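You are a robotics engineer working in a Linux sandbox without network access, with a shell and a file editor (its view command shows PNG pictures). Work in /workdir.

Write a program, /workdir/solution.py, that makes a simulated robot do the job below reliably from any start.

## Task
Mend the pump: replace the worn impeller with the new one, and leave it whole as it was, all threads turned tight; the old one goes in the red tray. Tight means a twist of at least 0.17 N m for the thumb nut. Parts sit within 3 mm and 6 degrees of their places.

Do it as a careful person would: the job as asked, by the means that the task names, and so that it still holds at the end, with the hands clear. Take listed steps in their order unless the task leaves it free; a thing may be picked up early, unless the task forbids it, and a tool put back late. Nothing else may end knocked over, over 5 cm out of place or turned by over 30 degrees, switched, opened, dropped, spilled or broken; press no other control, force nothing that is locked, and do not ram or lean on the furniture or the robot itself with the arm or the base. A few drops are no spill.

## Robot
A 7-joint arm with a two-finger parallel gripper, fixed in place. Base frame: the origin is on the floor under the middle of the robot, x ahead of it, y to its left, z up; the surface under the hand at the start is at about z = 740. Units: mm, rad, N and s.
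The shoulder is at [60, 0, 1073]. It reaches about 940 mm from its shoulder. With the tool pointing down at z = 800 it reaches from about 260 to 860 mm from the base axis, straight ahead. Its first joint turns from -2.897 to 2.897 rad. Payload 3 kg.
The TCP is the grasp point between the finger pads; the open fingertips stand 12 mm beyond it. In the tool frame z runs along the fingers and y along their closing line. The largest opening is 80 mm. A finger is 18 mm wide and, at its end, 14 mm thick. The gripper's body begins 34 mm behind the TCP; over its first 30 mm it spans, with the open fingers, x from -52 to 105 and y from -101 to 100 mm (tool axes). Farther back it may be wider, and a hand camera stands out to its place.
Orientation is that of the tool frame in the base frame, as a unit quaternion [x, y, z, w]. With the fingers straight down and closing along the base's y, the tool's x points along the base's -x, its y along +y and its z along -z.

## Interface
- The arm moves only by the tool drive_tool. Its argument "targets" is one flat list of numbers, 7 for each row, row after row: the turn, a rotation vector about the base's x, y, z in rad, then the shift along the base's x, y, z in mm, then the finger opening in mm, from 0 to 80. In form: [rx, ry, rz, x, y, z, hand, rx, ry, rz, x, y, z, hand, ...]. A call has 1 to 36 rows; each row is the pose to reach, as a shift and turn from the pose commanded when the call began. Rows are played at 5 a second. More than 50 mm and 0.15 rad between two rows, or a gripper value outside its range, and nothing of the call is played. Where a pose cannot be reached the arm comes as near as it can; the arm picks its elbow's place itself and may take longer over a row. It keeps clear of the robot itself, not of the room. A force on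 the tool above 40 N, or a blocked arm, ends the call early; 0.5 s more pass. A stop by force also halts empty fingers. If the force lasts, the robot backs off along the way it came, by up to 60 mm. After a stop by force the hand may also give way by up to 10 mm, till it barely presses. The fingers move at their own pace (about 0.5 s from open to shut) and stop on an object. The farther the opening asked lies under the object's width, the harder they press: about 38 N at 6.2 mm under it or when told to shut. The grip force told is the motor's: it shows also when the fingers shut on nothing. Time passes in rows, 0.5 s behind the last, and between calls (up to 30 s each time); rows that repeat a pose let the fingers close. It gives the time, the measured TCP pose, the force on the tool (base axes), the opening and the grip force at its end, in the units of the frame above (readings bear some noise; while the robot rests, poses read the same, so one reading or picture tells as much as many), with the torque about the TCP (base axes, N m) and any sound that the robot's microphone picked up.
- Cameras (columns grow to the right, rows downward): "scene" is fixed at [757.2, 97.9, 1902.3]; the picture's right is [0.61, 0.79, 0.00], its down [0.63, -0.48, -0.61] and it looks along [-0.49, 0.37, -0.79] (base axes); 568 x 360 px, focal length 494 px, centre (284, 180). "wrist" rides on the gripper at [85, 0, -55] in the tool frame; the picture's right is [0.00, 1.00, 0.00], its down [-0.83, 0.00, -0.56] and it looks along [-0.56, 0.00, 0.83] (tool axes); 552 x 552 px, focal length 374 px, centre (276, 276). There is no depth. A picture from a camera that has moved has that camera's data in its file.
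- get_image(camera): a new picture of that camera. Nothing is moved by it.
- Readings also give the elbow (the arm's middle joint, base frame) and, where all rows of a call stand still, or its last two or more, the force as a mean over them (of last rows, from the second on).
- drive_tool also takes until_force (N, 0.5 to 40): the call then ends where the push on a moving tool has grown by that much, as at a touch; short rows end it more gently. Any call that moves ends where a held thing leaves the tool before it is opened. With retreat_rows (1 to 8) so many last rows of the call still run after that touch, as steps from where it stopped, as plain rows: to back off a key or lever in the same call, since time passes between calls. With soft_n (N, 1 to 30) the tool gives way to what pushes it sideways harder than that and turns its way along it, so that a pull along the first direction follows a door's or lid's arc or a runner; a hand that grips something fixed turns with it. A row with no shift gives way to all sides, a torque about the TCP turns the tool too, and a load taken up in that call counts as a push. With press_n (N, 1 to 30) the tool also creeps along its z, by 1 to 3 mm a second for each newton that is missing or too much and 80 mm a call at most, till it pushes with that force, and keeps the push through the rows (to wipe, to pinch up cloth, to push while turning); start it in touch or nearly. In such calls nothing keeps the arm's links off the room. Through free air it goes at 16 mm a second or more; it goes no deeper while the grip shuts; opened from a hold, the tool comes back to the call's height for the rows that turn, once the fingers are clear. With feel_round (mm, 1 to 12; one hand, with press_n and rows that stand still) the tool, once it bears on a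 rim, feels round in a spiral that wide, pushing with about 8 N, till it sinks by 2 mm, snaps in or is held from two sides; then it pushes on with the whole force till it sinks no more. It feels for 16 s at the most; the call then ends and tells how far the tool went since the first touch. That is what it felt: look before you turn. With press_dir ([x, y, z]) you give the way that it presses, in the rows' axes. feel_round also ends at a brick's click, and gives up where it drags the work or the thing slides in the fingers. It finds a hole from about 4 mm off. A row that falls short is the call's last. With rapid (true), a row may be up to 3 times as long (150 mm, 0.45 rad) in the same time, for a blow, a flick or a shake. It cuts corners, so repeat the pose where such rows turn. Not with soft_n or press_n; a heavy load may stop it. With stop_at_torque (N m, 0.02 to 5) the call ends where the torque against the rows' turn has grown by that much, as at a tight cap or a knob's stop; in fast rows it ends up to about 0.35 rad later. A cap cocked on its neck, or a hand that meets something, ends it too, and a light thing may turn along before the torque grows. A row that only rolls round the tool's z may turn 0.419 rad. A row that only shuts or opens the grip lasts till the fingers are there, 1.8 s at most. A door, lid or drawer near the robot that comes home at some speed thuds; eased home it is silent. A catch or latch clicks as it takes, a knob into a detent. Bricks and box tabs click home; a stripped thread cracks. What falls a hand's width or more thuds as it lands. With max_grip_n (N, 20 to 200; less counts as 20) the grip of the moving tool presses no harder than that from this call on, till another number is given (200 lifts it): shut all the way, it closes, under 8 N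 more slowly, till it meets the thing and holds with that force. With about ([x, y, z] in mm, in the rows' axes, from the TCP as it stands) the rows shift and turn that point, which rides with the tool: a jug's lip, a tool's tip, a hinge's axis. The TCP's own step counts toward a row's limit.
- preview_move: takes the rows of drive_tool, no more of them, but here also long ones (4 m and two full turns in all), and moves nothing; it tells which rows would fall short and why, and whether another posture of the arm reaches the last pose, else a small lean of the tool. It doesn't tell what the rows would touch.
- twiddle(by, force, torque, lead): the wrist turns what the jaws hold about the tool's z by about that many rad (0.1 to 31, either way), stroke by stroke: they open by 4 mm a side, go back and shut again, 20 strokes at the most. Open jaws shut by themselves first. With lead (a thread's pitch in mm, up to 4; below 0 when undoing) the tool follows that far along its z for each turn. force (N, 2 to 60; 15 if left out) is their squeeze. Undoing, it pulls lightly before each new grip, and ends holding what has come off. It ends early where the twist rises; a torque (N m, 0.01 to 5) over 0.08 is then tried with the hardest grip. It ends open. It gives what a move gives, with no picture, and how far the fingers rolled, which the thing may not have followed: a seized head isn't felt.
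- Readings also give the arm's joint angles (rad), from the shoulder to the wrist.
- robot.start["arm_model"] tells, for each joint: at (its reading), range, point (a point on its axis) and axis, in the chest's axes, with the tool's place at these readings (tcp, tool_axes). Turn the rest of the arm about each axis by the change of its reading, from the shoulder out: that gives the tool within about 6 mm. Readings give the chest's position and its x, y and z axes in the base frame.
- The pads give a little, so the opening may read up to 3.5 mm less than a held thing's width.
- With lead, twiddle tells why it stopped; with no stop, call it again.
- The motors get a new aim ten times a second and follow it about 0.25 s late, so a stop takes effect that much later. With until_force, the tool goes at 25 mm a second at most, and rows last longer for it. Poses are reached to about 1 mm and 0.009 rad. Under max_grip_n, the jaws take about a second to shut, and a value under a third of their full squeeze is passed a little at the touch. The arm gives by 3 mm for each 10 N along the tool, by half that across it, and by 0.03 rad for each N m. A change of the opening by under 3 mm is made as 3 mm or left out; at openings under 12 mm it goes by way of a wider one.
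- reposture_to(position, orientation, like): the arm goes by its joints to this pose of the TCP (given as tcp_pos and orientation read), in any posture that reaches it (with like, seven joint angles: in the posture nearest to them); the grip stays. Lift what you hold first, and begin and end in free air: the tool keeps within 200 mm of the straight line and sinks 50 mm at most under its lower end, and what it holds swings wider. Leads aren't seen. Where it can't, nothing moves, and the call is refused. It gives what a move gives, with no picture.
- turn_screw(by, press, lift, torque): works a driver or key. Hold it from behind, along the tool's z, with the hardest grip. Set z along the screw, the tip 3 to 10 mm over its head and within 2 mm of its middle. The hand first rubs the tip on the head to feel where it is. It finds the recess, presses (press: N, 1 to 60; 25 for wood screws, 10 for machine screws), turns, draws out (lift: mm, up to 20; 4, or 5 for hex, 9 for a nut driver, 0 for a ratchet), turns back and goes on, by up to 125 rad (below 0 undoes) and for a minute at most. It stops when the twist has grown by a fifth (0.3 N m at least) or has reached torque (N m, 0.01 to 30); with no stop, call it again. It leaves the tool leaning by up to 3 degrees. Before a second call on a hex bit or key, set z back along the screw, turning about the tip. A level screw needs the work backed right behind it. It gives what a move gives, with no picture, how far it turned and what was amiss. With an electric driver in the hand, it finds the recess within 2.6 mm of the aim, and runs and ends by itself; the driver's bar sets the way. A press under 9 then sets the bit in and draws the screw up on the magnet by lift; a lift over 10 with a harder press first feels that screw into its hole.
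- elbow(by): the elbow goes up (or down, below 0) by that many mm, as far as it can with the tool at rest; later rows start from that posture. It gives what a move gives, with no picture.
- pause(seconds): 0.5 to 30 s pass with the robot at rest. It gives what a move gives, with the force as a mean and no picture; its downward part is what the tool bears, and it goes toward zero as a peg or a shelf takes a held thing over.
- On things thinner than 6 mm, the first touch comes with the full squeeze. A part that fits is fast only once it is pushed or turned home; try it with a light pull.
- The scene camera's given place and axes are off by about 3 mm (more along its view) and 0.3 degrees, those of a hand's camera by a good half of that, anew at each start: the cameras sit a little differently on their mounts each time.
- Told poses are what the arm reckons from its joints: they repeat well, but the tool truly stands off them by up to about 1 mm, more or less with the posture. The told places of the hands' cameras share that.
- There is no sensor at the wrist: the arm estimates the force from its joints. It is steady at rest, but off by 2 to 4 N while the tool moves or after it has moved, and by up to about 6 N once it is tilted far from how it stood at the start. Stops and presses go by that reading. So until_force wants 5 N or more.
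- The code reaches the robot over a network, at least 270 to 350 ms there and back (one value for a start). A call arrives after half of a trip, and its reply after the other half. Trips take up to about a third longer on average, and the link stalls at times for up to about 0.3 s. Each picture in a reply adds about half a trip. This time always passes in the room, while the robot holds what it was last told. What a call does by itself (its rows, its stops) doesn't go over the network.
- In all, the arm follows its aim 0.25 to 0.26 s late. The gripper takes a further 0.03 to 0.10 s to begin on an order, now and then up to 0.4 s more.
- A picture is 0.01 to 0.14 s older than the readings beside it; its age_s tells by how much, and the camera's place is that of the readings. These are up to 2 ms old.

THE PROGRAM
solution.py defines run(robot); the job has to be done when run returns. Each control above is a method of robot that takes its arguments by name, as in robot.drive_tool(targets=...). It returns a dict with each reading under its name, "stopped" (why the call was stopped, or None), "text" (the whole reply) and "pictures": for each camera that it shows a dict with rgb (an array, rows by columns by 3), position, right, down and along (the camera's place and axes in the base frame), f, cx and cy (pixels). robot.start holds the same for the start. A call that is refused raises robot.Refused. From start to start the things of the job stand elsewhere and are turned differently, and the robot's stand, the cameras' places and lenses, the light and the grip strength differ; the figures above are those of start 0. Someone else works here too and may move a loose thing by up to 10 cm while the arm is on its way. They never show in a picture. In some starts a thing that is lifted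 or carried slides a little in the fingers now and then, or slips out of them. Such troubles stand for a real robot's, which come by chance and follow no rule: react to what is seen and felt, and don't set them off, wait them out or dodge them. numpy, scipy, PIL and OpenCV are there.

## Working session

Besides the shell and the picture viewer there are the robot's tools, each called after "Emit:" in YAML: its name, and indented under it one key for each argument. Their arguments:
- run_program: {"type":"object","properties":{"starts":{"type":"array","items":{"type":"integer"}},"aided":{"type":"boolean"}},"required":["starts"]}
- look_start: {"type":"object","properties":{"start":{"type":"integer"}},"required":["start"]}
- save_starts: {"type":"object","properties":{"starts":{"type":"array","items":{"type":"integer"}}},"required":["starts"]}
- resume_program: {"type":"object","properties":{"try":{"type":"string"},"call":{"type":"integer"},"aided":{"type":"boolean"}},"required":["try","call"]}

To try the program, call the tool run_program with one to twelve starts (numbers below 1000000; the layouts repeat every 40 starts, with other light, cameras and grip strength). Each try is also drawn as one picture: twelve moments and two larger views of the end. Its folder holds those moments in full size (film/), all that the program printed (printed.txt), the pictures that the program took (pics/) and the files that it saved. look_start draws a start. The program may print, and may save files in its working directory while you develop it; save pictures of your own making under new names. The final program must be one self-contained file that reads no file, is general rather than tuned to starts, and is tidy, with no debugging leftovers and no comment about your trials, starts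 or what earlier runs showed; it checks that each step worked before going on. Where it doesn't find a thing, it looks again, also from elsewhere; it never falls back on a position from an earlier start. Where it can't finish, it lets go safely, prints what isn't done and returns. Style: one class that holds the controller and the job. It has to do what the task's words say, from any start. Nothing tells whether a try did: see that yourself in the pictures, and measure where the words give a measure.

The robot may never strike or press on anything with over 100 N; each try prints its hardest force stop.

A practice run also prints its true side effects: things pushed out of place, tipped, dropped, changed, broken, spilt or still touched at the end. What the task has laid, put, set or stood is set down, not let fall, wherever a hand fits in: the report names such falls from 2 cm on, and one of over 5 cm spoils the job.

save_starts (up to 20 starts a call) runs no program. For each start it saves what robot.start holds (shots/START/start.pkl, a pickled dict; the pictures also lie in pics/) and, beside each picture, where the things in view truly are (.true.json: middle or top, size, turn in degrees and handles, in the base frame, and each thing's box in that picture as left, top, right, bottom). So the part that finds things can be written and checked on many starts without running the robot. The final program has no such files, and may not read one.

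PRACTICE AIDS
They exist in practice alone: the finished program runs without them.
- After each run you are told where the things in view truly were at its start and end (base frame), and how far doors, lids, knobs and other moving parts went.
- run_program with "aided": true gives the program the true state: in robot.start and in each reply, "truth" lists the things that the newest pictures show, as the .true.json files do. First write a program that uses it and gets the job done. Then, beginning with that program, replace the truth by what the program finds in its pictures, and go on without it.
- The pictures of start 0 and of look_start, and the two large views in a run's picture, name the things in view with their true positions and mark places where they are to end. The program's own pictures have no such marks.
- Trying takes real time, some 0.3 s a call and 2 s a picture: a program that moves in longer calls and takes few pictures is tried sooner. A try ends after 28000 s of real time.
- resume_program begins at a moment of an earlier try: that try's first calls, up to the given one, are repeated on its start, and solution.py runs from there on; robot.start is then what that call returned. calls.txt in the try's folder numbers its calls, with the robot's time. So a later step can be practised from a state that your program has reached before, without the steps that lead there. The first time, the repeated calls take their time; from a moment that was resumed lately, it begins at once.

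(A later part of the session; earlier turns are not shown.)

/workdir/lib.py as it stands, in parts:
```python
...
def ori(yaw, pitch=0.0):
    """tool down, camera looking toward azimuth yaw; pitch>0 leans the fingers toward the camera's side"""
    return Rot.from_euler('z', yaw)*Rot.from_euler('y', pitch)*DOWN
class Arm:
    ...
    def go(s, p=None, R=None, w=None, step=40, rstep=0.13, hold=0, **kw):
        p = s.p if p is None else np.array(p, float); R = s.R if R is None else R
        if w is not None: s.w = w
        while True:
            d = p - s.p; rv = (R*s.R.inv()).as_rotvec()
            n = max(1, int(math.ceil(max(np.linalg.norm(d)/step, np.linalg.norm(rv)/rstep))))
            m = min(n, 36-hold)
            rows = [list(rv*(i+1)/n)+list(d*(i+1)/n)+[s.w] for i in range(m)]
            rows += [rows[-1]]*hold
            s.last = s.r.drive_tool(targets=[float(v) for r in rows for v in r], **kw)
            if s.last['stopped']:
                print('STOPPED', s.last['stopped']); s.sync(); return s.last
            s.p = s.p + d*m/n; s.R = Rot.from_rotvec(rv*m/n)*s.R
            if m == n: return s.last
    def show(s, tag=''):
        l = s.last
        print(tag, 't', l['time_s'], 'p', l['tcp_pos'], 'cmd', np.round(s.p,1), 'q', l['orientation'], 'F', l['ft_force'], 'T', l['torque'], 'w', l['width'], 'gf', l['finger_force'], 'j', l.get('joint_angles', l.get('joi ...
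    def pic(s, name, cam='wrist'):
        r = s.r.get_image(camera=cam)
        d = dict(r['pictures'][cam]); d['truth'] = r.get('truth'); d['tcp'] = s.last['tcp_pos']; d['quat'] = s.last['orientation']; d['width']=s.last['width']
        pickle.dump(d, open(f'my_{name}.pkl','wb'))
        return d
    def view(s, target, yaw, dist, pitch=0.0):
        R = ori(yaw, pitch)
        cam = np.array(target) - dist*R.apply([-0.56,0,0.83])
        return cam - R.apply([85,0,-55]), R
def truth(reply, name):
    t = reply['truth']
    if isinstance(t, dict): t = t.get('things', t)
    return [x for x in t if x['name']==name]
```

```bash
cd /workdir; python3 -c "
import pickle,numpy as np,cv2
for b in range(2):
    ims=[]
    for s in range(b*20,b*20+20):
        d=pickle.load(open(f'shots/{s}/start.pkl','rb'))
        im=d['pictures']['wrist']['rgb'][:,:,::-1].copy()
        im=cv2.resize(im,(330,330),interpolation=cv2.INTER_AREA)
        cv2.putText(im,str(s),(5,25),0,0.9,(0,255,255),2)
        ims.append(im)
    cv2.imwrite(f'tmp/wr{b}.png',np.vstack([np.hstack(ims[i*5:i*5+5]) for i in range(4)]))
for s in range(40):
    d=pickle.load(open(f'shots/{s}/start.pkl','rb'))
    print(s,d['tcp_pos'],d['orientation'],d['joint angles'],d['elbow'],d['chest position'], d['arm_model']['point'][0])
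"
```

```text
0 [-186.3, 365.9, 1118.6] [-0.001, 1.0, 0.0, 0.0] [1.007, -0.689, 0.958, 2.29, 0.565, 1.337, 1.689] [-85.0, -103.0, 1347.0] [0.1, -0.1, 1073.1] [60.0, 0.0, 0.0]
1 [-78.9, 374.5, 1056.0] [0.0, 1.0, 0.0, -0.001] [1.679, -0.449, 0.234, 2.559, 0.12, 1.023, 1.827] [47.9, -66.0, 1393.0] [0.1, 0.1, 1072.9] [60.0, 0.0, 0.0]
2 [456.2, -25.0, 1068.0] [-0.001, 1.0, 0.0, 0.0] [-0.024, -0.459, -0.037, 2.545, -0.017, 1.054, -0.049] [-6.1, -1.2, 1393.0] [-0.1, -0.1, 1072.9] [60.0, 0.0, 0.0]
3 [-234.5, 336.4, 1110.7] [-0.001, 1.0, 0.0, 0.002] [1.077, -0.707, 1.009, 2.283, 0.597, 1.333, 1.796] [-83.0, -118.0, 1342.0] [-0.1, -0.1, 1073.1] [60.0, 0.0, 0.0]
4 [-52.2, 391.7, 1055.1] [0.002, 1.0, -0.001, 0.0] [1.337, -0.461, 0.485, 2.531, 0.243, 1.04, 1.655] [5.0, -63.8, 1389.1] [-0.1, 0.1, 1072.9] [60.0, 0.0, 0.0]
5 [482.8, 5.8, 1113.9] [0.0, 1.0, 0.0, -0.001] [0.007, -0.41, 0.007, 2.384, 0.003, 1.169, 0.01] [9.0, 0.0, 1396.0] [-0.1, 0.2, 1073.0] [60.0, 0.0, 0.0]
6 [121.3, -443.7, 1105.6] [0.0, 1.0, -0.001, -0.001] [-1.407, -0.326, -0.024, 2.33, -0.01, 1.138, -1.426] [54.0, 22.9, 1398.9] [-0.0, -0.1, 1073.1] [60.0, 0.0, 0.0]
7 [388.0, 106.6, 1061.6] [0.0, 1.0, 0.0, 0.001] [0.442, -0.639, -0.12, 2.695, -0.082, 1.084, 0.384] [-47.1, -61.8, 1375.0] [0.1, 0.1, 1073.1] [60.0, 0.0, 0.0]
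8 [208.5, 466.7, 1108.0] [0.0, 1.0, 0.0, 0.0] [1.258, -0.199, 0.003, 2.197, 0.0, 1.143, 1.262] [65.1, 16.9, 1399.0] [-0.1, 0.1, 1073.2] [60.0, 0.0, 0.0]
9 [22.8, -533.7, 1020.8] [-0.001, 1.0, 0.0, -0.001] [-1.628, 0.017, -0.012, 2.183, -0.002, 0.939, -1.642] [53.9, -87.9, 1387.0] [-0.1, 0.3, 1073.0] [60.0, 0.0, 0.0]
10 [-72.2, 476.7, 1023.7] [0.0, 1.0, 0.0, 0.0] [0.764, -0.204, 1.052, 2.311, 0.218, 0.944, 1.677] [-7.0, 35.0, 1390.9] [-0.1, -0.0, 1073.1] [60.0, 0.0, 0.0]
11 [394.0, 296.8, 1100.3] [0.0, 1.0, 0.0, 0.0] [0.716, -0.326, 0.01, 2.344, 0.003, 1.124, 0.724] [42.0, -15.0, 1399.1] [0.0, -0.0, 1073.1] [60.0, 0.0, 0.0]
12 [396.6, 394.5, 1027.8] [-0.001, 1.0, -0.001, 0.0] [0.855, -0.037, 0.01, 2.231, 0.0, 0.949, 0.864] [105.9, 54.1, 1392.1] [-0.2, 0.1, 1073.0] [60.0, 0.0, 0.0]
13 [362.3, -314.3, 1126.2] [0.0, 1.0, 0.001, 0.0] [0.065, -0.532, -0.745, 2.307, -0.368, 1.264, -0.492] [-44.0, -62.9, 1376.0] [-0.0, -0.0, 1073.0] [60.0, 0.0, 0.0]
14 [397.9, 101.3, 1120.9] [0.0, 1.0, 0.0, 0.0] [0.258, -0.649, 0.026, 2.552, 0.017, 1.239, 0.274] [-62.0, -30.0, 1374.2] [-0.1, 0.1, 1073.1] [60.0, 0.0, 0.0]
15 [-139.8, 362.9, 1128.0] [0.0, 1.0, -0.001, -0.002] [0.97, -0.773, 0.88, 2.34, 0.583, 1.393, 1.566] [-96.0, -115.1, 1336.1] [0.1, 0.0, 1073.0] [60.0, 0.0, 0.0]
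16 [137.4, 455.1, 1104.3] [0.001, 1.0, 0.0, 0.0] [1.342, -0.284, 0.056, 2.292, 0.017, 1.133, 1.391] [53.0, -8.1, 1399.1] [-0.1, 0.1, 1073.0] [60.0, 0.0, 0.0]
17 [45.8, 506.8, 1102.9] [0.0, 1.0, 0.0, 0.0] [1.03, -0.169, 0.541, 2.15, 0.096, 1.14, 1.525] [32.0, 36.0, 1396.1] [-0.1, -0.0, 1073.0] [60.0, 0.0, 0.0]
18 [400.6, -3.4, 1098.7] [0.0, 1.0, 0.0, -0.001] [0.007, -0.679, -0.014, 2.628, -0.009, 1.194, -0.002] [-74.0, -2.0, 1371.1] [-0.2, 0.0, 1072.9] [60.0, 0.0, 0.0]
19 [372.8, -272.2, 1040.7] [0.0, 1.0, 0.0, 0.0] [0.202, -0.567, -0.866, 2.517, -0.485, 1.07, -0.33] [-49.0, -86.9, 1367.8] [0.1, 0.1, 1072.8] [60.0, 0.0, 0.0]
20 [-160.9, 468.2, 1045.2] [0.0, 1.0, 0.0, 0.0] [1.279, -0.08, 0.723, 2.21, 0.063, 0.993, 1.965] [17.9, 49.8, 1393.0] [0.1, 0.1, 1072.9] [60.0, 0.0, 0.0]
21 [391.1, 287.1, 1021.0] [0.0, 1.0, 0.0, 0.0] [0.705, -0.265, 0.009, 2.499, 0.003, 0.906, 0.712] [57.0, -0.9, 1400.1] [-0.1, -0.1, 1072.9] [60.0, 0.0, 0.0]
22 [-174.7, 371.2, 1066.8] [0.001, 1.0, -0.001, -0.001] [0.93, -0.71, 1.059, 2.384, 0.649, 1.236, 1.618] [-102.9, -98.1, 1338.8] [0.1, 0.1, 1073.1] [60.0, 0.0, 0.0]
23 [-60.4, 482.0, 1073.7] [0.001, 1.0, 0.0, -0.001] [1.037, -0.209, 0.745, 2.234, 0.162, 1.066, 1.691] [9.2, 23.0, 1394.8] [0.1, -0.1, 1072.9] [60.0, 0.0, 0.0]
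24 [-119.3, 525.8, 1044.6] [0.0, 1.0, 0.001, -0.002] [2.058, 0.049, -0.161, 2.08, 0.012, 1.011, 1.89] [26.0, 92.0, 1384.8] [-0.2, 0.1, 1073.0] [60.0, 0.0, 0.0]
25 [370.9, 419.6, 1063.1] [0.0, 1.0, 0.0, 0.0] [0.927, -0.066, 0.007, 2.169, 0.0, 1.038, 0.934] [96.0, 48.9, 1394.2] [-0.0, 0.1, 1073.0] [60.0, 0.0, 0.0]
26 [359.9, 213.0, 1123.0] [0.0, 1.0, -0.001, 0.0] [0.607, -0.597, 0.01, 2.51, 0.005, 1.23, 0.613] [-30.0, -62.0, 1380.9] [0.0, 0.0, 1073.0] [60.0, 0.0, 0.0]
27 [408.6, -8.4, 1082.4] [0.0, 1.0, 0.0, 0.0] [-0.007, -0.641, -0.016, 2.644, -0.01, 1.136, -0.016] [-63.1, 0.0, 1376.1] [0.0, 0.2, 1073.0] [60.0, 0.0, 0.0]
28 [345.4, -341.2, 1043.0] [0.0, 1.0, 0.0, 0.0] [0.194, -0.522, -1.0, 2.424, -0.496, 1.073, -0.487] [-42.8, -91.1, 1369.0] [0.1, 0.1, 1072.8] [60.0, 0.0, 0.0]
29 [240.1, 468.2, 1122.5] [0.0, 1.0, 0.0, 0.0] [1.189, -0.175, 0.014, 2.133, 0.002, 1.182, 1.203] [69.1, 25.1, 1399.0] [0.0, -0.2, 1073.1] [60.0, 0.0, 0.0]
30 [406.8, 321.6, 1115.1] [0.0, 1.0, 0.0, 0.0] [0.716, -0.255, 0.03, 2.236, 0.009, 1.162, 0.74] [58.0, 2.0, 1399.9] [0.0, 0.0, 1072.8] [60.0, 0.0, 0.0]
31 [413.8, 363.6, 1093.0] [0.0, 1.0, 0.0, 0.0] [0.796, -0.136, 0.002, 2.169, 0.0, 1.11, 0.798] [87.0, 28.0, 1397.1] [0.1, 0.1, 1073.0] [60.0, 0.0, 0.0]
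32 [5.6, 421.4, 1060.1] [0.0, 1.0, 0.0, 0.0] [1.009, -0.45, 0.649, 2.47, 0.307, 1.061, 1.454] [-24.0, -39.9, 1386.2] [0.0, 0.1, 1073.1] [60.0, 0.0, 0.0]
33 [449.6, -182.9, 1128.4] [0.001, 1.0, 0.0, 0.001] [-0.319, -0.398, -0.106, 2.335, -0.044, 1.203, -0.4] [13.0, 6.0, 1396.0] [-0.0, -0.0, 1073.0] [60.0, 0.0, 0.0]
34 [98.7, 389.2, 1043.2] [0.0, 1.0, 0.0, 0.0] [1.321, -0.452, 0.147, 2.602, 0.077, 0.99, 1.41] [32.0, -60.1, 1392.9] [0.0, 0.1, 1073.1] [60.0, 0.0, 0.0]
35 [316.5, 367.6, 1118.6] [0.001, 1.0, 0.0, 0.0] [0.946, -0.333, 0.014, 2.304, 0.005, 1.173, 0.958] [43.8, -19.9, 1399.0] [-0.0, -0.0, 1072.9] [60.0, 0.0, 0.0]
36 [468.9, 12.9, 1074.3] [0.0, 1.0, 0.0, 0.0] [0.023, -0.424, 0.009, 2.499, 0.003, 1.066, 0.028] [4.9, -0.1, 1394.9] [-0.1, 0.0, 1073.0] [60.0, 0.0, 0.0]
37 [344.3, 341.7, 1120.9] [0.0, 1.0, 0.0, 0.0] [0.864, -0.347, 0.012, 2.309, 0.003, 1.18, 0.874] [40.1, -21.8, 1398.1] [-0.2, -0.1, 1073.0] [60.0, 0.0, 0.0]
38 [245.0, 398.6, 1063.8] [0.001, 1.0, 0.0, 0.0] [1.133, -0.316, 0.003, 2.431, 0.002, 1.028, 1.136] [50.9, -18.1, 1399.0] [-0.1, -0.2, 1073.0] [60.0, 0.0, 0.0]
39 [8.8, 503.5, 1031.7] [0.0, 1.0, 0.0, 0.0] [1.112, -0.093, 0.553, 2.267, 0.059, 0.953, 1.628] [39.0, 56.0, 1393.8] [0.1, -0.0, 1072.9] [60.0, 0.0, 0.0]
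```

View /workdir/tmp/wr0.png

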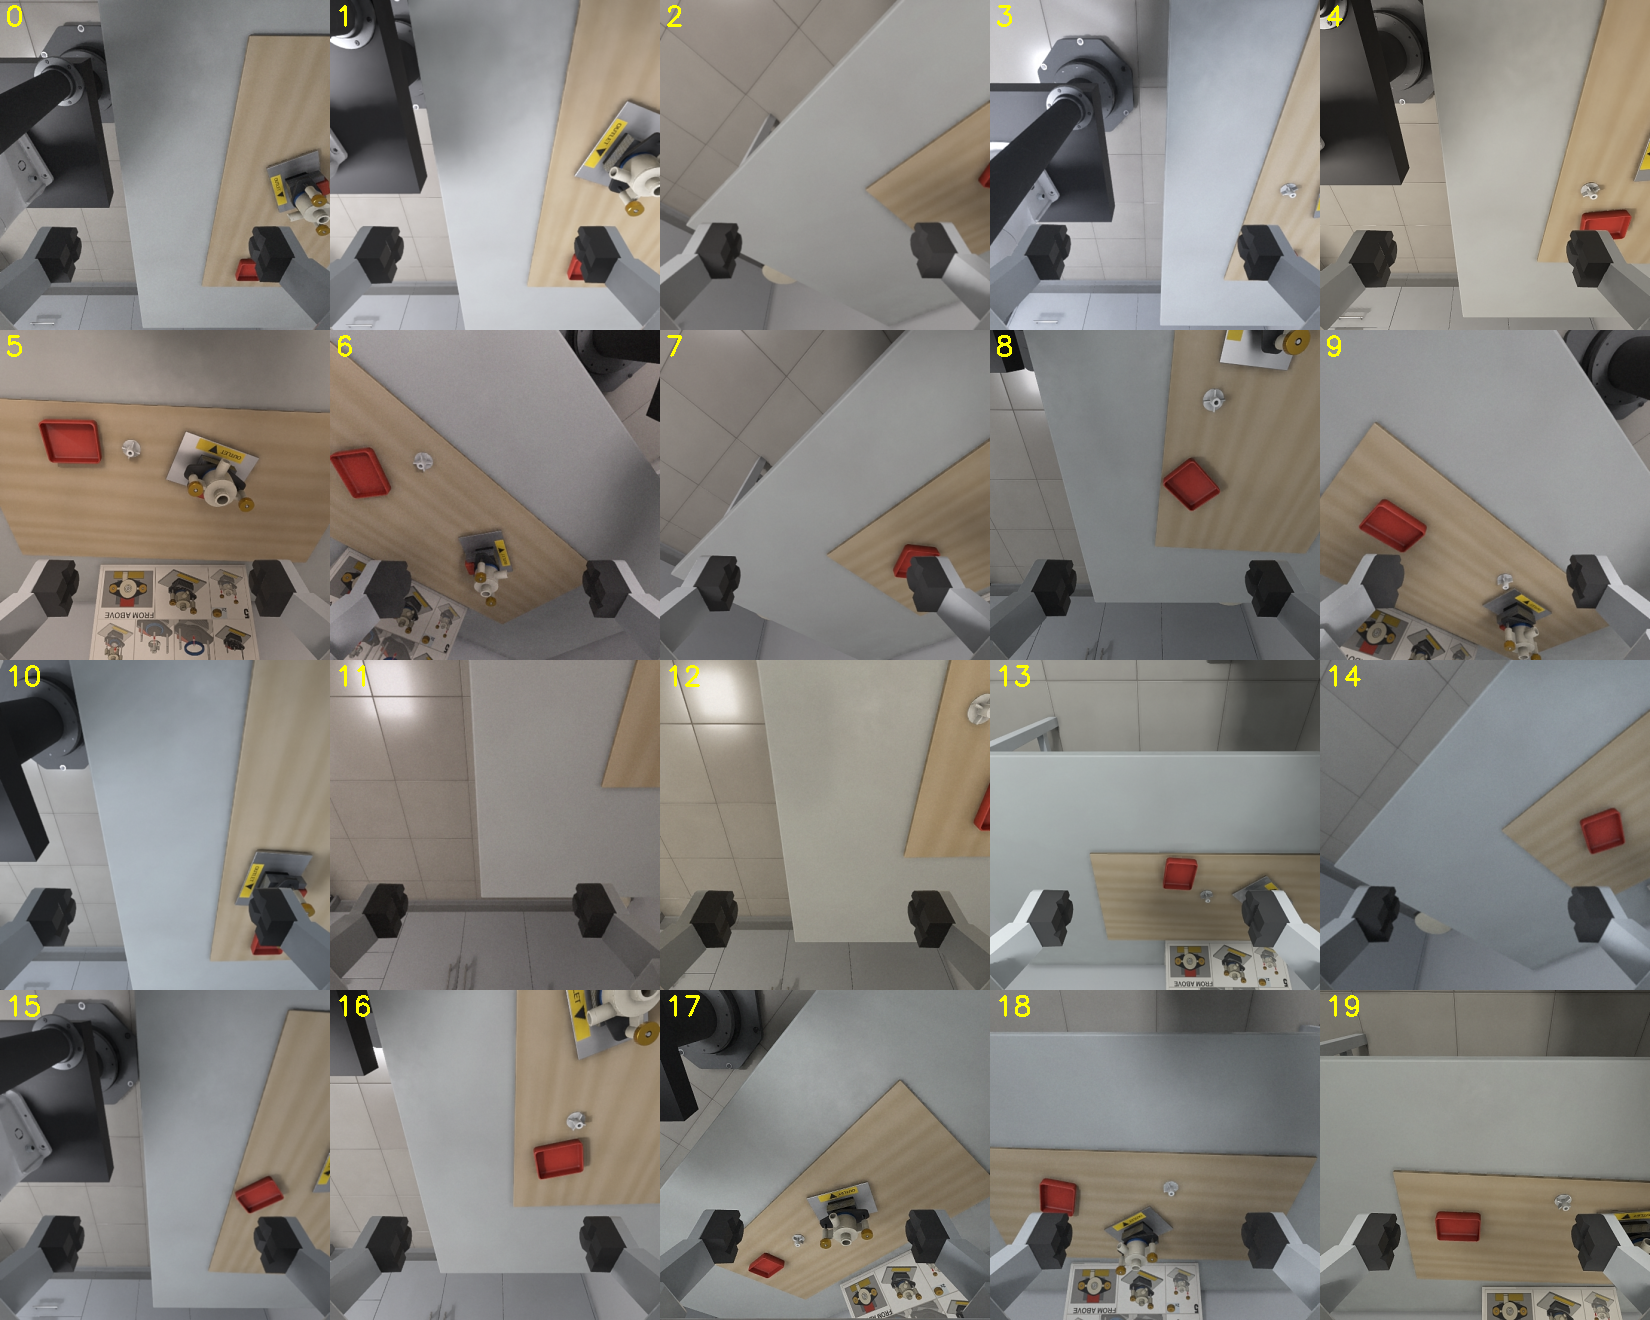

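View /workdir/tmp/sc2.png

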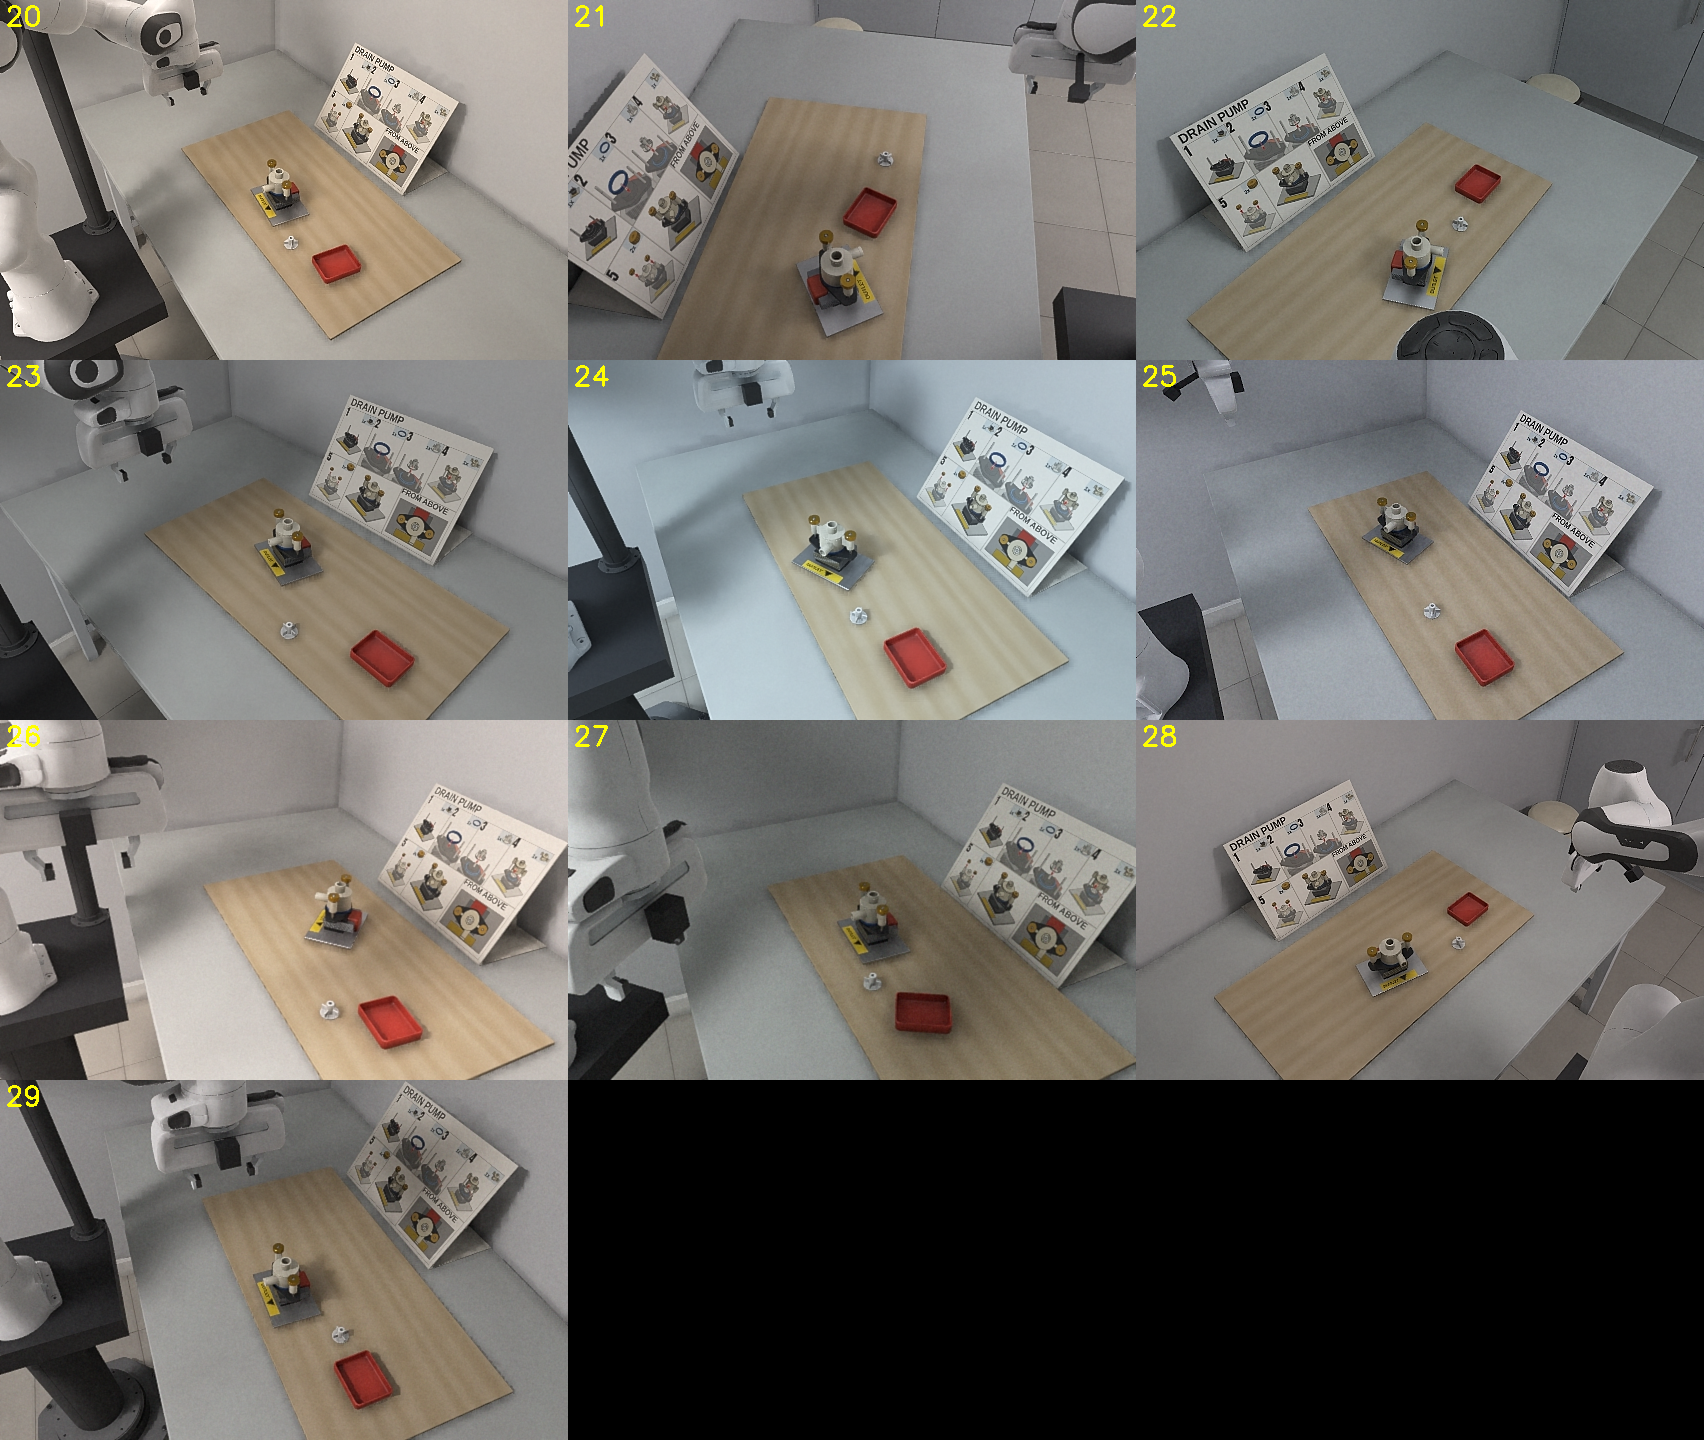

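View /workdir/tmp/sc3.png

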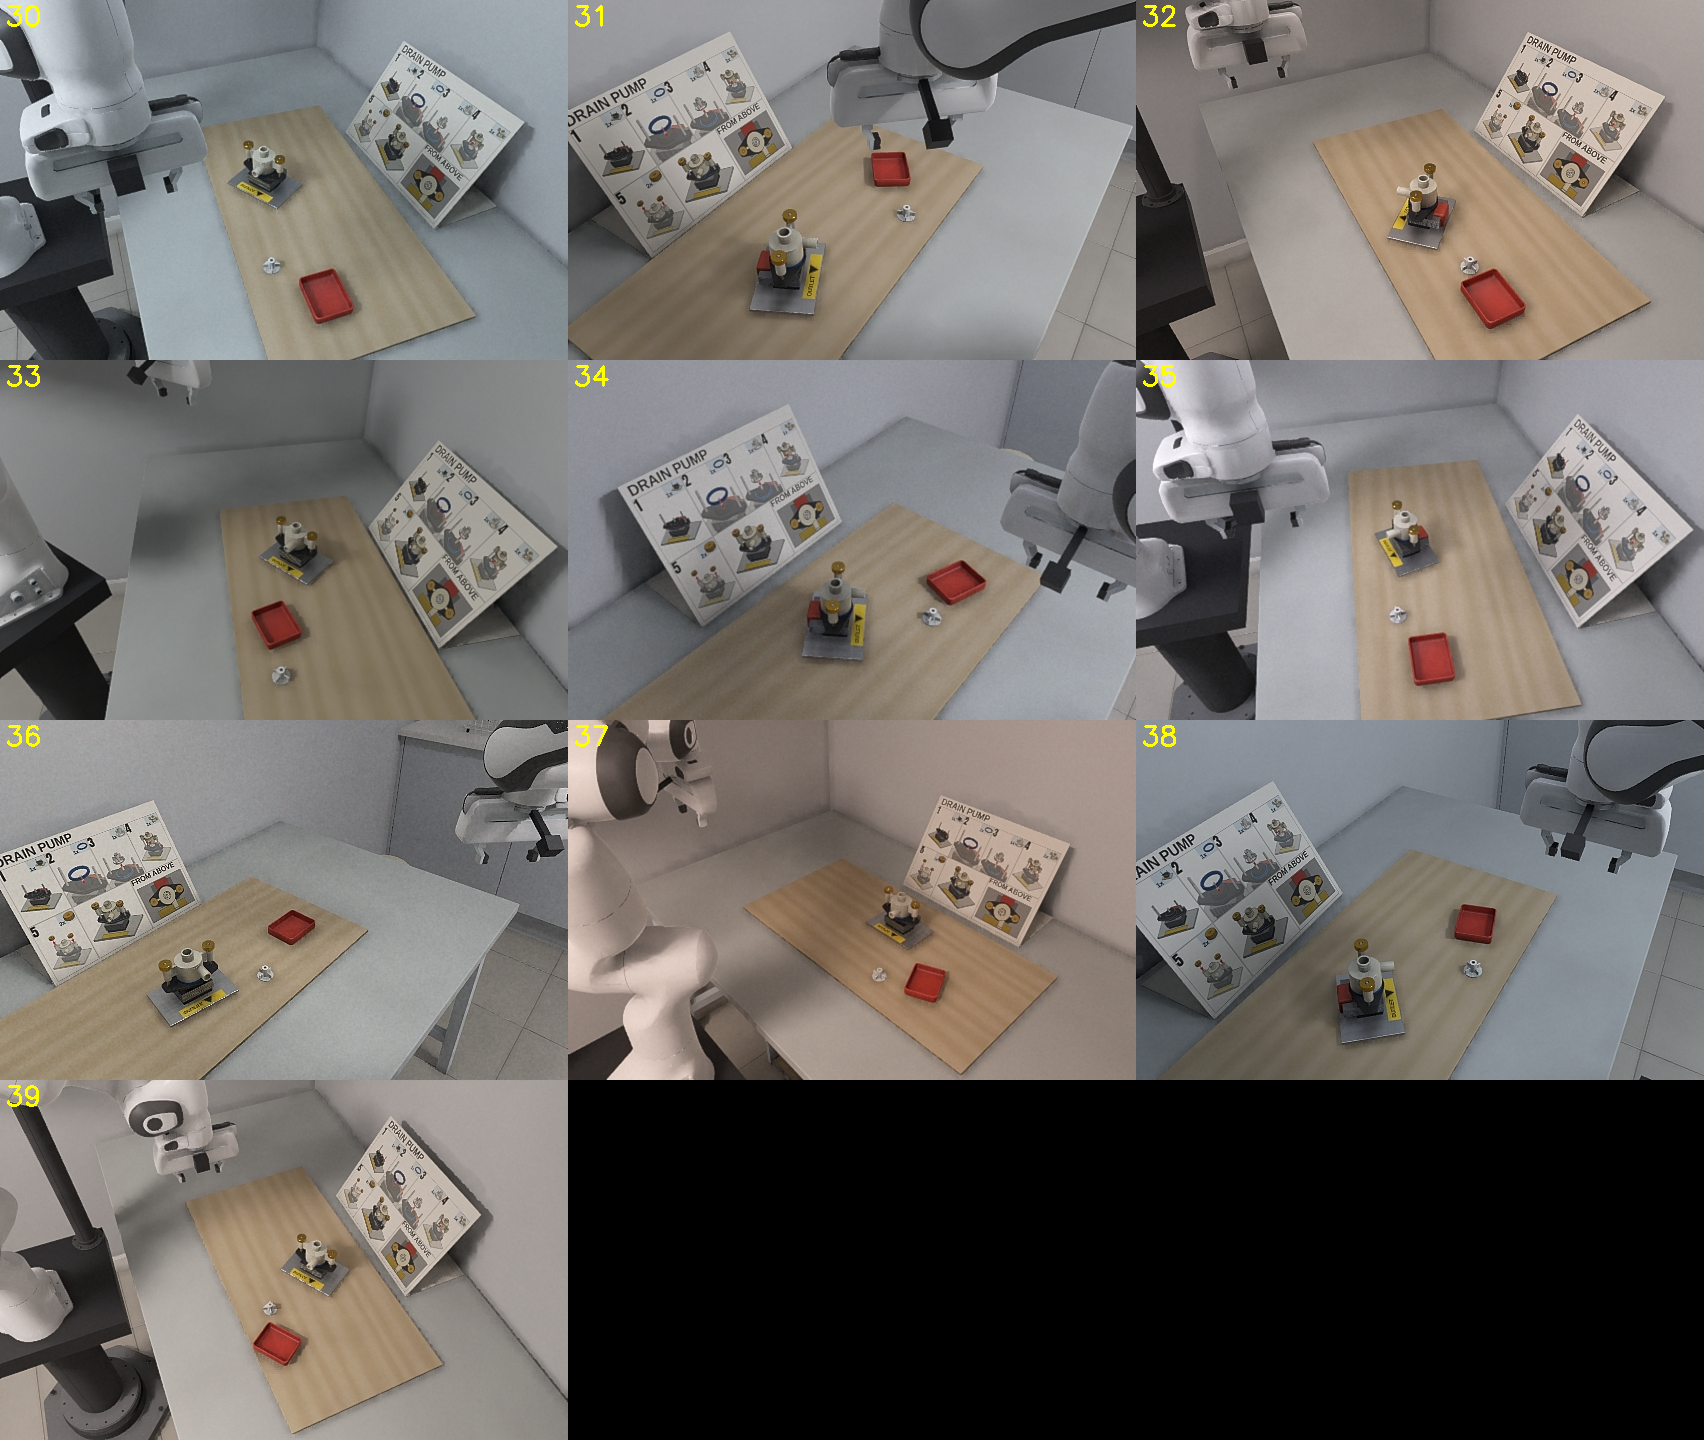

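```bash
cd /workdir; cat > util.py <<'EOF'
import pickle,numpy as np,cv2,json
def ray(c,u,v):
    d=np.array(c['along'])+np.array(c['right'])*(u-c['cx'])/c['f']+np.array(c['down'])*(v-c['cy'])/c['f']; return d
def hit(c,u,v,z):
    d=ray(c,u,v); p=np.array(c['position']); return p+d*(z-p[2])/d[2]
def proj(c,P):
    d=np.array(P,float)-np.array(c['position']); z=d@np.array(c['along'])
    return np.stack([c['cx']+c['f']*(d@np.array(c['right']))/z, c['cy']+c['f']*(d@np.array(c['down']))/z],-1)
def start(s): return pickle.load(open(f'/workdir/shots/{s}/start.pkl','rb'))
def things(s,cam='scene'): return json.load(open(f'/workdir/shots/{s}/pics/000_{cam}.true.json'))['things']
def load(p): return pickle.load(open(p,'rb'))
def sheet(ims,path,cols,labels=None):
    h=max(i.shape[0] for i in ims); w=max(i.shape[1] for i in ims); out=[]
    for k,i in enumerate(ims):
        o=np.zeros((h,w,3),np.uint8); o[:i.shape[0],:i.shape[1]]=i[:,:,::-1] if i.ndim==3 else i[:,:,None]
        if labels: cv2.putText(o,str(labels[k]),(4,16),0,0.55,(0,255,255),1,cv2.LINE_AA)
        out.append(o)
    while len(out)%cols: out.append(out[0]*0)
    cv2.imwrite(path,np.vstack([np.hstack(out[i:i+cols]) for i in range(0,len(out),cols)]))
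EOF
python3 -c "
from util import *
for s,cam,u,v in [(0,'wrist',100,135),(3,'wrist',134,172),(15,'wrist',109,97),(0,'scene',100,212),(3,'scene',96,211),(20,'scene',97,224),(29,'scene',90,152),(39,'scene',88,160),(24,'scene',53,203),(1,'scene',72,186)]:
    print(s,cam,hit(start(s)['pictures'][cam],u,v,750))
"

```

```text
0 wrist [-168.48072156  172.66003642  750.        ]
3 wrist [-176.66334647  176.28583098  750.        ]
15 wrist [-159.76859555  184.54124738  750.        ]
0 scene [-174.32900252  161.30751352  750.        ]
3 scene [-182.65783786  188.56738016  750.        ]
20 scene [-161.37366216  167.42643071  750.        ]
29 scene [-145.33852381  178.16154548  750.        ]
39 scene [-145.14867028  162.94690794  750.        ]
24 scene [-141.93791749  166.05339189  750.        ]
1 scene [-175.50045248  167.64371396  750.        ]
```

```bash
cd /workdir; sed -i "s/print('STOPPED', s.last\['stopped'\]); s.sync(); return s.last/print('STOPPED', s.last['stopped']); s.sync()\n                if 'until_force' not in kw and 'stop_at_torque' not in kw and 'press_n' not in kw: raise RuntimeError(s.last['text'])\n                return s.last/" lib.py
cat > e1.py <<'EOF'
def run(robot):
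    a = Arm(robot)
    m = truth(robot.start,'pump motor')[0]; c = np.array(m['centre']); py = math.radians(m['yaw'])
    imp = np.array(truth(robot.start,'new impeller')[0]['centre'])
    a.go([250,500,1200], ori(math.pi/2)); a.show()
    a.go([250,500,1200], ori(math.radians(170))); a.show()
    a.go([250,500,1200], ori(math.radians(215), -0.7)); a.show(); a.pic('mast')
    a.go([250,500,1200], ori(math.radians(170))); a.show()
    a.go([200,550,1100], ori(math.pi/2)); a.show()
    for i,x in enumerate([120,280]):
        p,R = a.view([x,950,880], math.pi/2, 330, -0.25); a.go(p,R); a.show(); a.pic(f'sheet{i}')
    for i,(yaw,dist,pitch) in enumerate([(py+math.pi/2,230,0),(py+math.pi/2,200,0.55),(py,220,0),(py+math.pi,220,0),(py+math.pi/2,230,-0.4)]):
        p,R = a.view([c[0],c[1],835], yaw, dist, pitch); a.go([p[0],p[1],1000],ori(math.pi/2)); a.go(None,R); a.go(p,R); a.show(); a.pic(f'pump{i}'); a.go([p[0],p[1],1000],R)
    for i,(yaw,dist,pitch) in enumerate([(0.3,150,0),(0.3,150,0.55),(0.3,170,-0.3)]):
        p,R = a.view(imp, yaw+math.pi/2, dist, pitch); a.go([p[0],p[1],980],R); a.go(p+[0,0,40],R); a.show(); a.pic(f'imp{i}'); a.go([p[0],p[1],980],R)
EOF
sed -i 's/a.view(imp, yaw+math.pi\/2, dist, pitch)/a.view(imp, math.pi, dist, pitch)/' e1.py
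cat lib.py e1.py > solution.py
```

```text
(no output)
```

Emit:
run_program:
  starts: [8]
  aided: true

```text
start 8: the program ran to its end; ended at 80 s after 47 calls; force stops 0; side effects: none; picture: runs/005_start8/film.png
truly, at the start (base frame, mm): pump motor middle [73.0, 626.0, 806.0], turned -6.0 degrees; pump seal middle [73.0, 626.0, 808.0], turned -6.0 degrees; new impeller middle [203.0, 563.0, 761.0], turned -175.0 degrees; pump housing middle [72.0, 614.0, 839.0], turned -6.0 degrees; thumb nut middle [25.0, 631.0, 856.0], turned -6.0 degrees; thumb nut middle [121.0, 621.0, 856.0], turned -6.0 degrees; red tray top [371.0, 540.0, 753.0], turned 133.0 degrees; tray middle [371.0, 540.0, 760.0], turned -137.0 degrees; drain pump board middle [182.0, 693.0, 744.0], turned -4.0 degrees
truly, at the end (base frame, mm): pump motor middle [73.0, 626.0, 806.0], turned -6.0 degrees; pump seal middle [73.0, 626.0, 808.0], turned -6.0 degrees; new impeller middle [203.0, 563.0, 761.0], turned -175.0 degrees; pump housing middle [72.0, 614.0, 839.0], turned -6.0 degrees; thumb nut middle [25.0, 631.0, 856.0], turned -6.0 degrees; thumb nut middle [121.0, 621.0, 856.0], turned -6.0 degrees; red tray top [371.0, 540.0, 753.0], turned 133.0 degrees; tray middle [371.0, 540.0, 760.0], turned -137.0 degrees; drain pump board middle [182.0, 693.0, 744.0], turned -4.0 degrees
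.] q [0.895, 0.283, -0.328, 0.104] F [-2.0, -0.3, -2.8] T [-0.16, 0.34, -0.18] w 80.0 gf 0.1 j [1.213, 0.377, -0.195, 1.23, 0.394, 2.175, -2.628]
 t 12.0 p [249.5, 500.2, 1199.7] cmd [ 250.  500. 1200.] q [0.996, -0.088, -0.002, 0.0] F [0.8, -0.1, -1.0] T [0.05, 0.31, -0.02] w 80.0 gf 0.1 j [1.356, -0.089, -0.141, 1.841, -0.01, 1.389, -1.749]
 t 15.1 p [199.9, 550.4, 1100.6] cmd [ 200.  550. 1100.] q [0.707, -0.707, 0.0, -0.001] F [-0.3, -0.7, 0.0] T [0.06, 0.0, -0.13] w 80.0 gf 0.1 j [1.346, 0.038, -0.023, 1.944, 0.0, 1.157, -0.25]
 t 17.3 p [120.5, 798.7, 1068.1] cmd [ 120.   799.1 1067.4] q [-0.701, 0.703, 0.084, 0.088] F [-0.2, 0.3, 0.5] T [-0.33, 0.05, -0.21] w 80.0 gf 0.2 j [1.503, 0.735, -0.016, 1.059, 0.028, 1.105, -0.086]
 t 20.2 p [279.0, 799.7, 1068.1] cmd [ 280.   799.1 1067.4] q [-0.701, 0.702, 0.089, 0.089] F [0.3, 0.5, -0.8] T [-0.05, 0.0, -0.29] w 80.0 gf 0.1 j [1.286, 0.962, 0.007, 0.661, 0.066, 1.276, -0.293]
 t 27.2 p [68.6, 582.6, 971.1] cmd [ 68.4 582.4 970.9] q [-0.67, 0.743, 0.001, 0.001] F [-0.8, 0.2, 0.0] T [-0.25, -0.1, -0.18] w 80.0 gf 0.1 j [1.522, 0.216, 0.035, 2.059, -0.01, 0.862, 0.096]
 t 33.4 p [76.7, 660.8, 943.3] cmd [ 76.7 660.8 943.7] q [-0.644, 0.716, -0.181, -0.201] F [-1.5, -1.0, -0.3] T [0.1, 0.23, 0.16] w 80.0 gf 0.1 j [1.527, 0.927, 0.012, 0.935, 0.028, 1.826, 0.07]
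 t 41.9 p [34.9, 630.4, 963.6] cmd [ 35.  630.  962.6] q [0.05, 0.999, 0.0, -0.002] F [-0.6, -0.6, -0.7] T [-0.11, -0.05, -0.07] w 80.0 gf 0.1 j [1.763, 0.365, -0.166, 1.868, 0.079, 0.916, 1.66]
 t 51.3 p [111.2, 622.4, 963.4] cmd [111.  622.  962.6] q [0.999, -0.051, -0.001, -0.001] F [-0.3, 0.3, 0.5] T [0.18, 0.15, 0.05] w 80.0 gf 0.0 j [1.349, 0.346, 0.15, 1.895, -0.063, 0.904, -1.51]
 t 59.1 p [63.2, 533.4, 943.2] cmd [ 63.3 533.2 943.1] q [-0.655, 0.729, 0.133, 0.147] F [0.3, 0.5, -0.9] T [-0.17, 0.07, -0.2] w 80.0 gf 0.1 j [1.384, 0.059, 0.155, 2.527, -0.225, 0.161, 0.29]
 t 66.0 p [202.1, 563.2, 870.6] cmd [202.  563.  870.5] q [1.0, -0.001, 0.0, 0.0] F [0.5, -0.6, -0.3] T [-0.09, 0.15, -0.28] w 80.0 gf 0.0 j [1.388, 0.387, -0.063, 2.108, 0.04, 0.646, -1.843]
 t 71.5 p [165.5, 563.6, 860.0] cmd [165.8 563.  859.7] q [0.962, 0.001, 0.272, 0.0] F [-1.0, 0.2, 1.6] T [0.01, -0.05, -0.08] w 80.0 gf 0.1 j [1.614, 0.419, -0.129, 2.117, -0.794, 0.733, -1.009]
 t 77.6 p [238.2, 562.9, 880.3] cmd [238.2 563.  880.2] q [0.988, 0.002, -0.151, -0.001] F [0.0, 0.4, -1.0] T [0.01, 0.11, -0.32] w 80.0 gf 0.2 j [1.243, 0.44, -0.044, 1.969, 0.394, 0.883, -2.218]
```

```bash
cd /workdir; python3 -c "
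from util import *
R='runs/005_start8/'
L=lambda n: load(R+f'my_{n}.pkl')['rgb'][::-1,::-1]
sheet([cv2.resize(L(n),None,fx=1.5,fy=1.5,interpolation=cv2.INTER_CUBIC) for n in ['sheet0','sheet1']],'tmp/a.png',2)
sheet([L(n) for n in ['mast','pump0','pump1','pump2','pump3','pump4']],'tmp/b.png',3)
sheet([L(n) for n in ['imp0','imp1','imp2']],'tmp/c.png',3)
"
```

```text
(no output)
```

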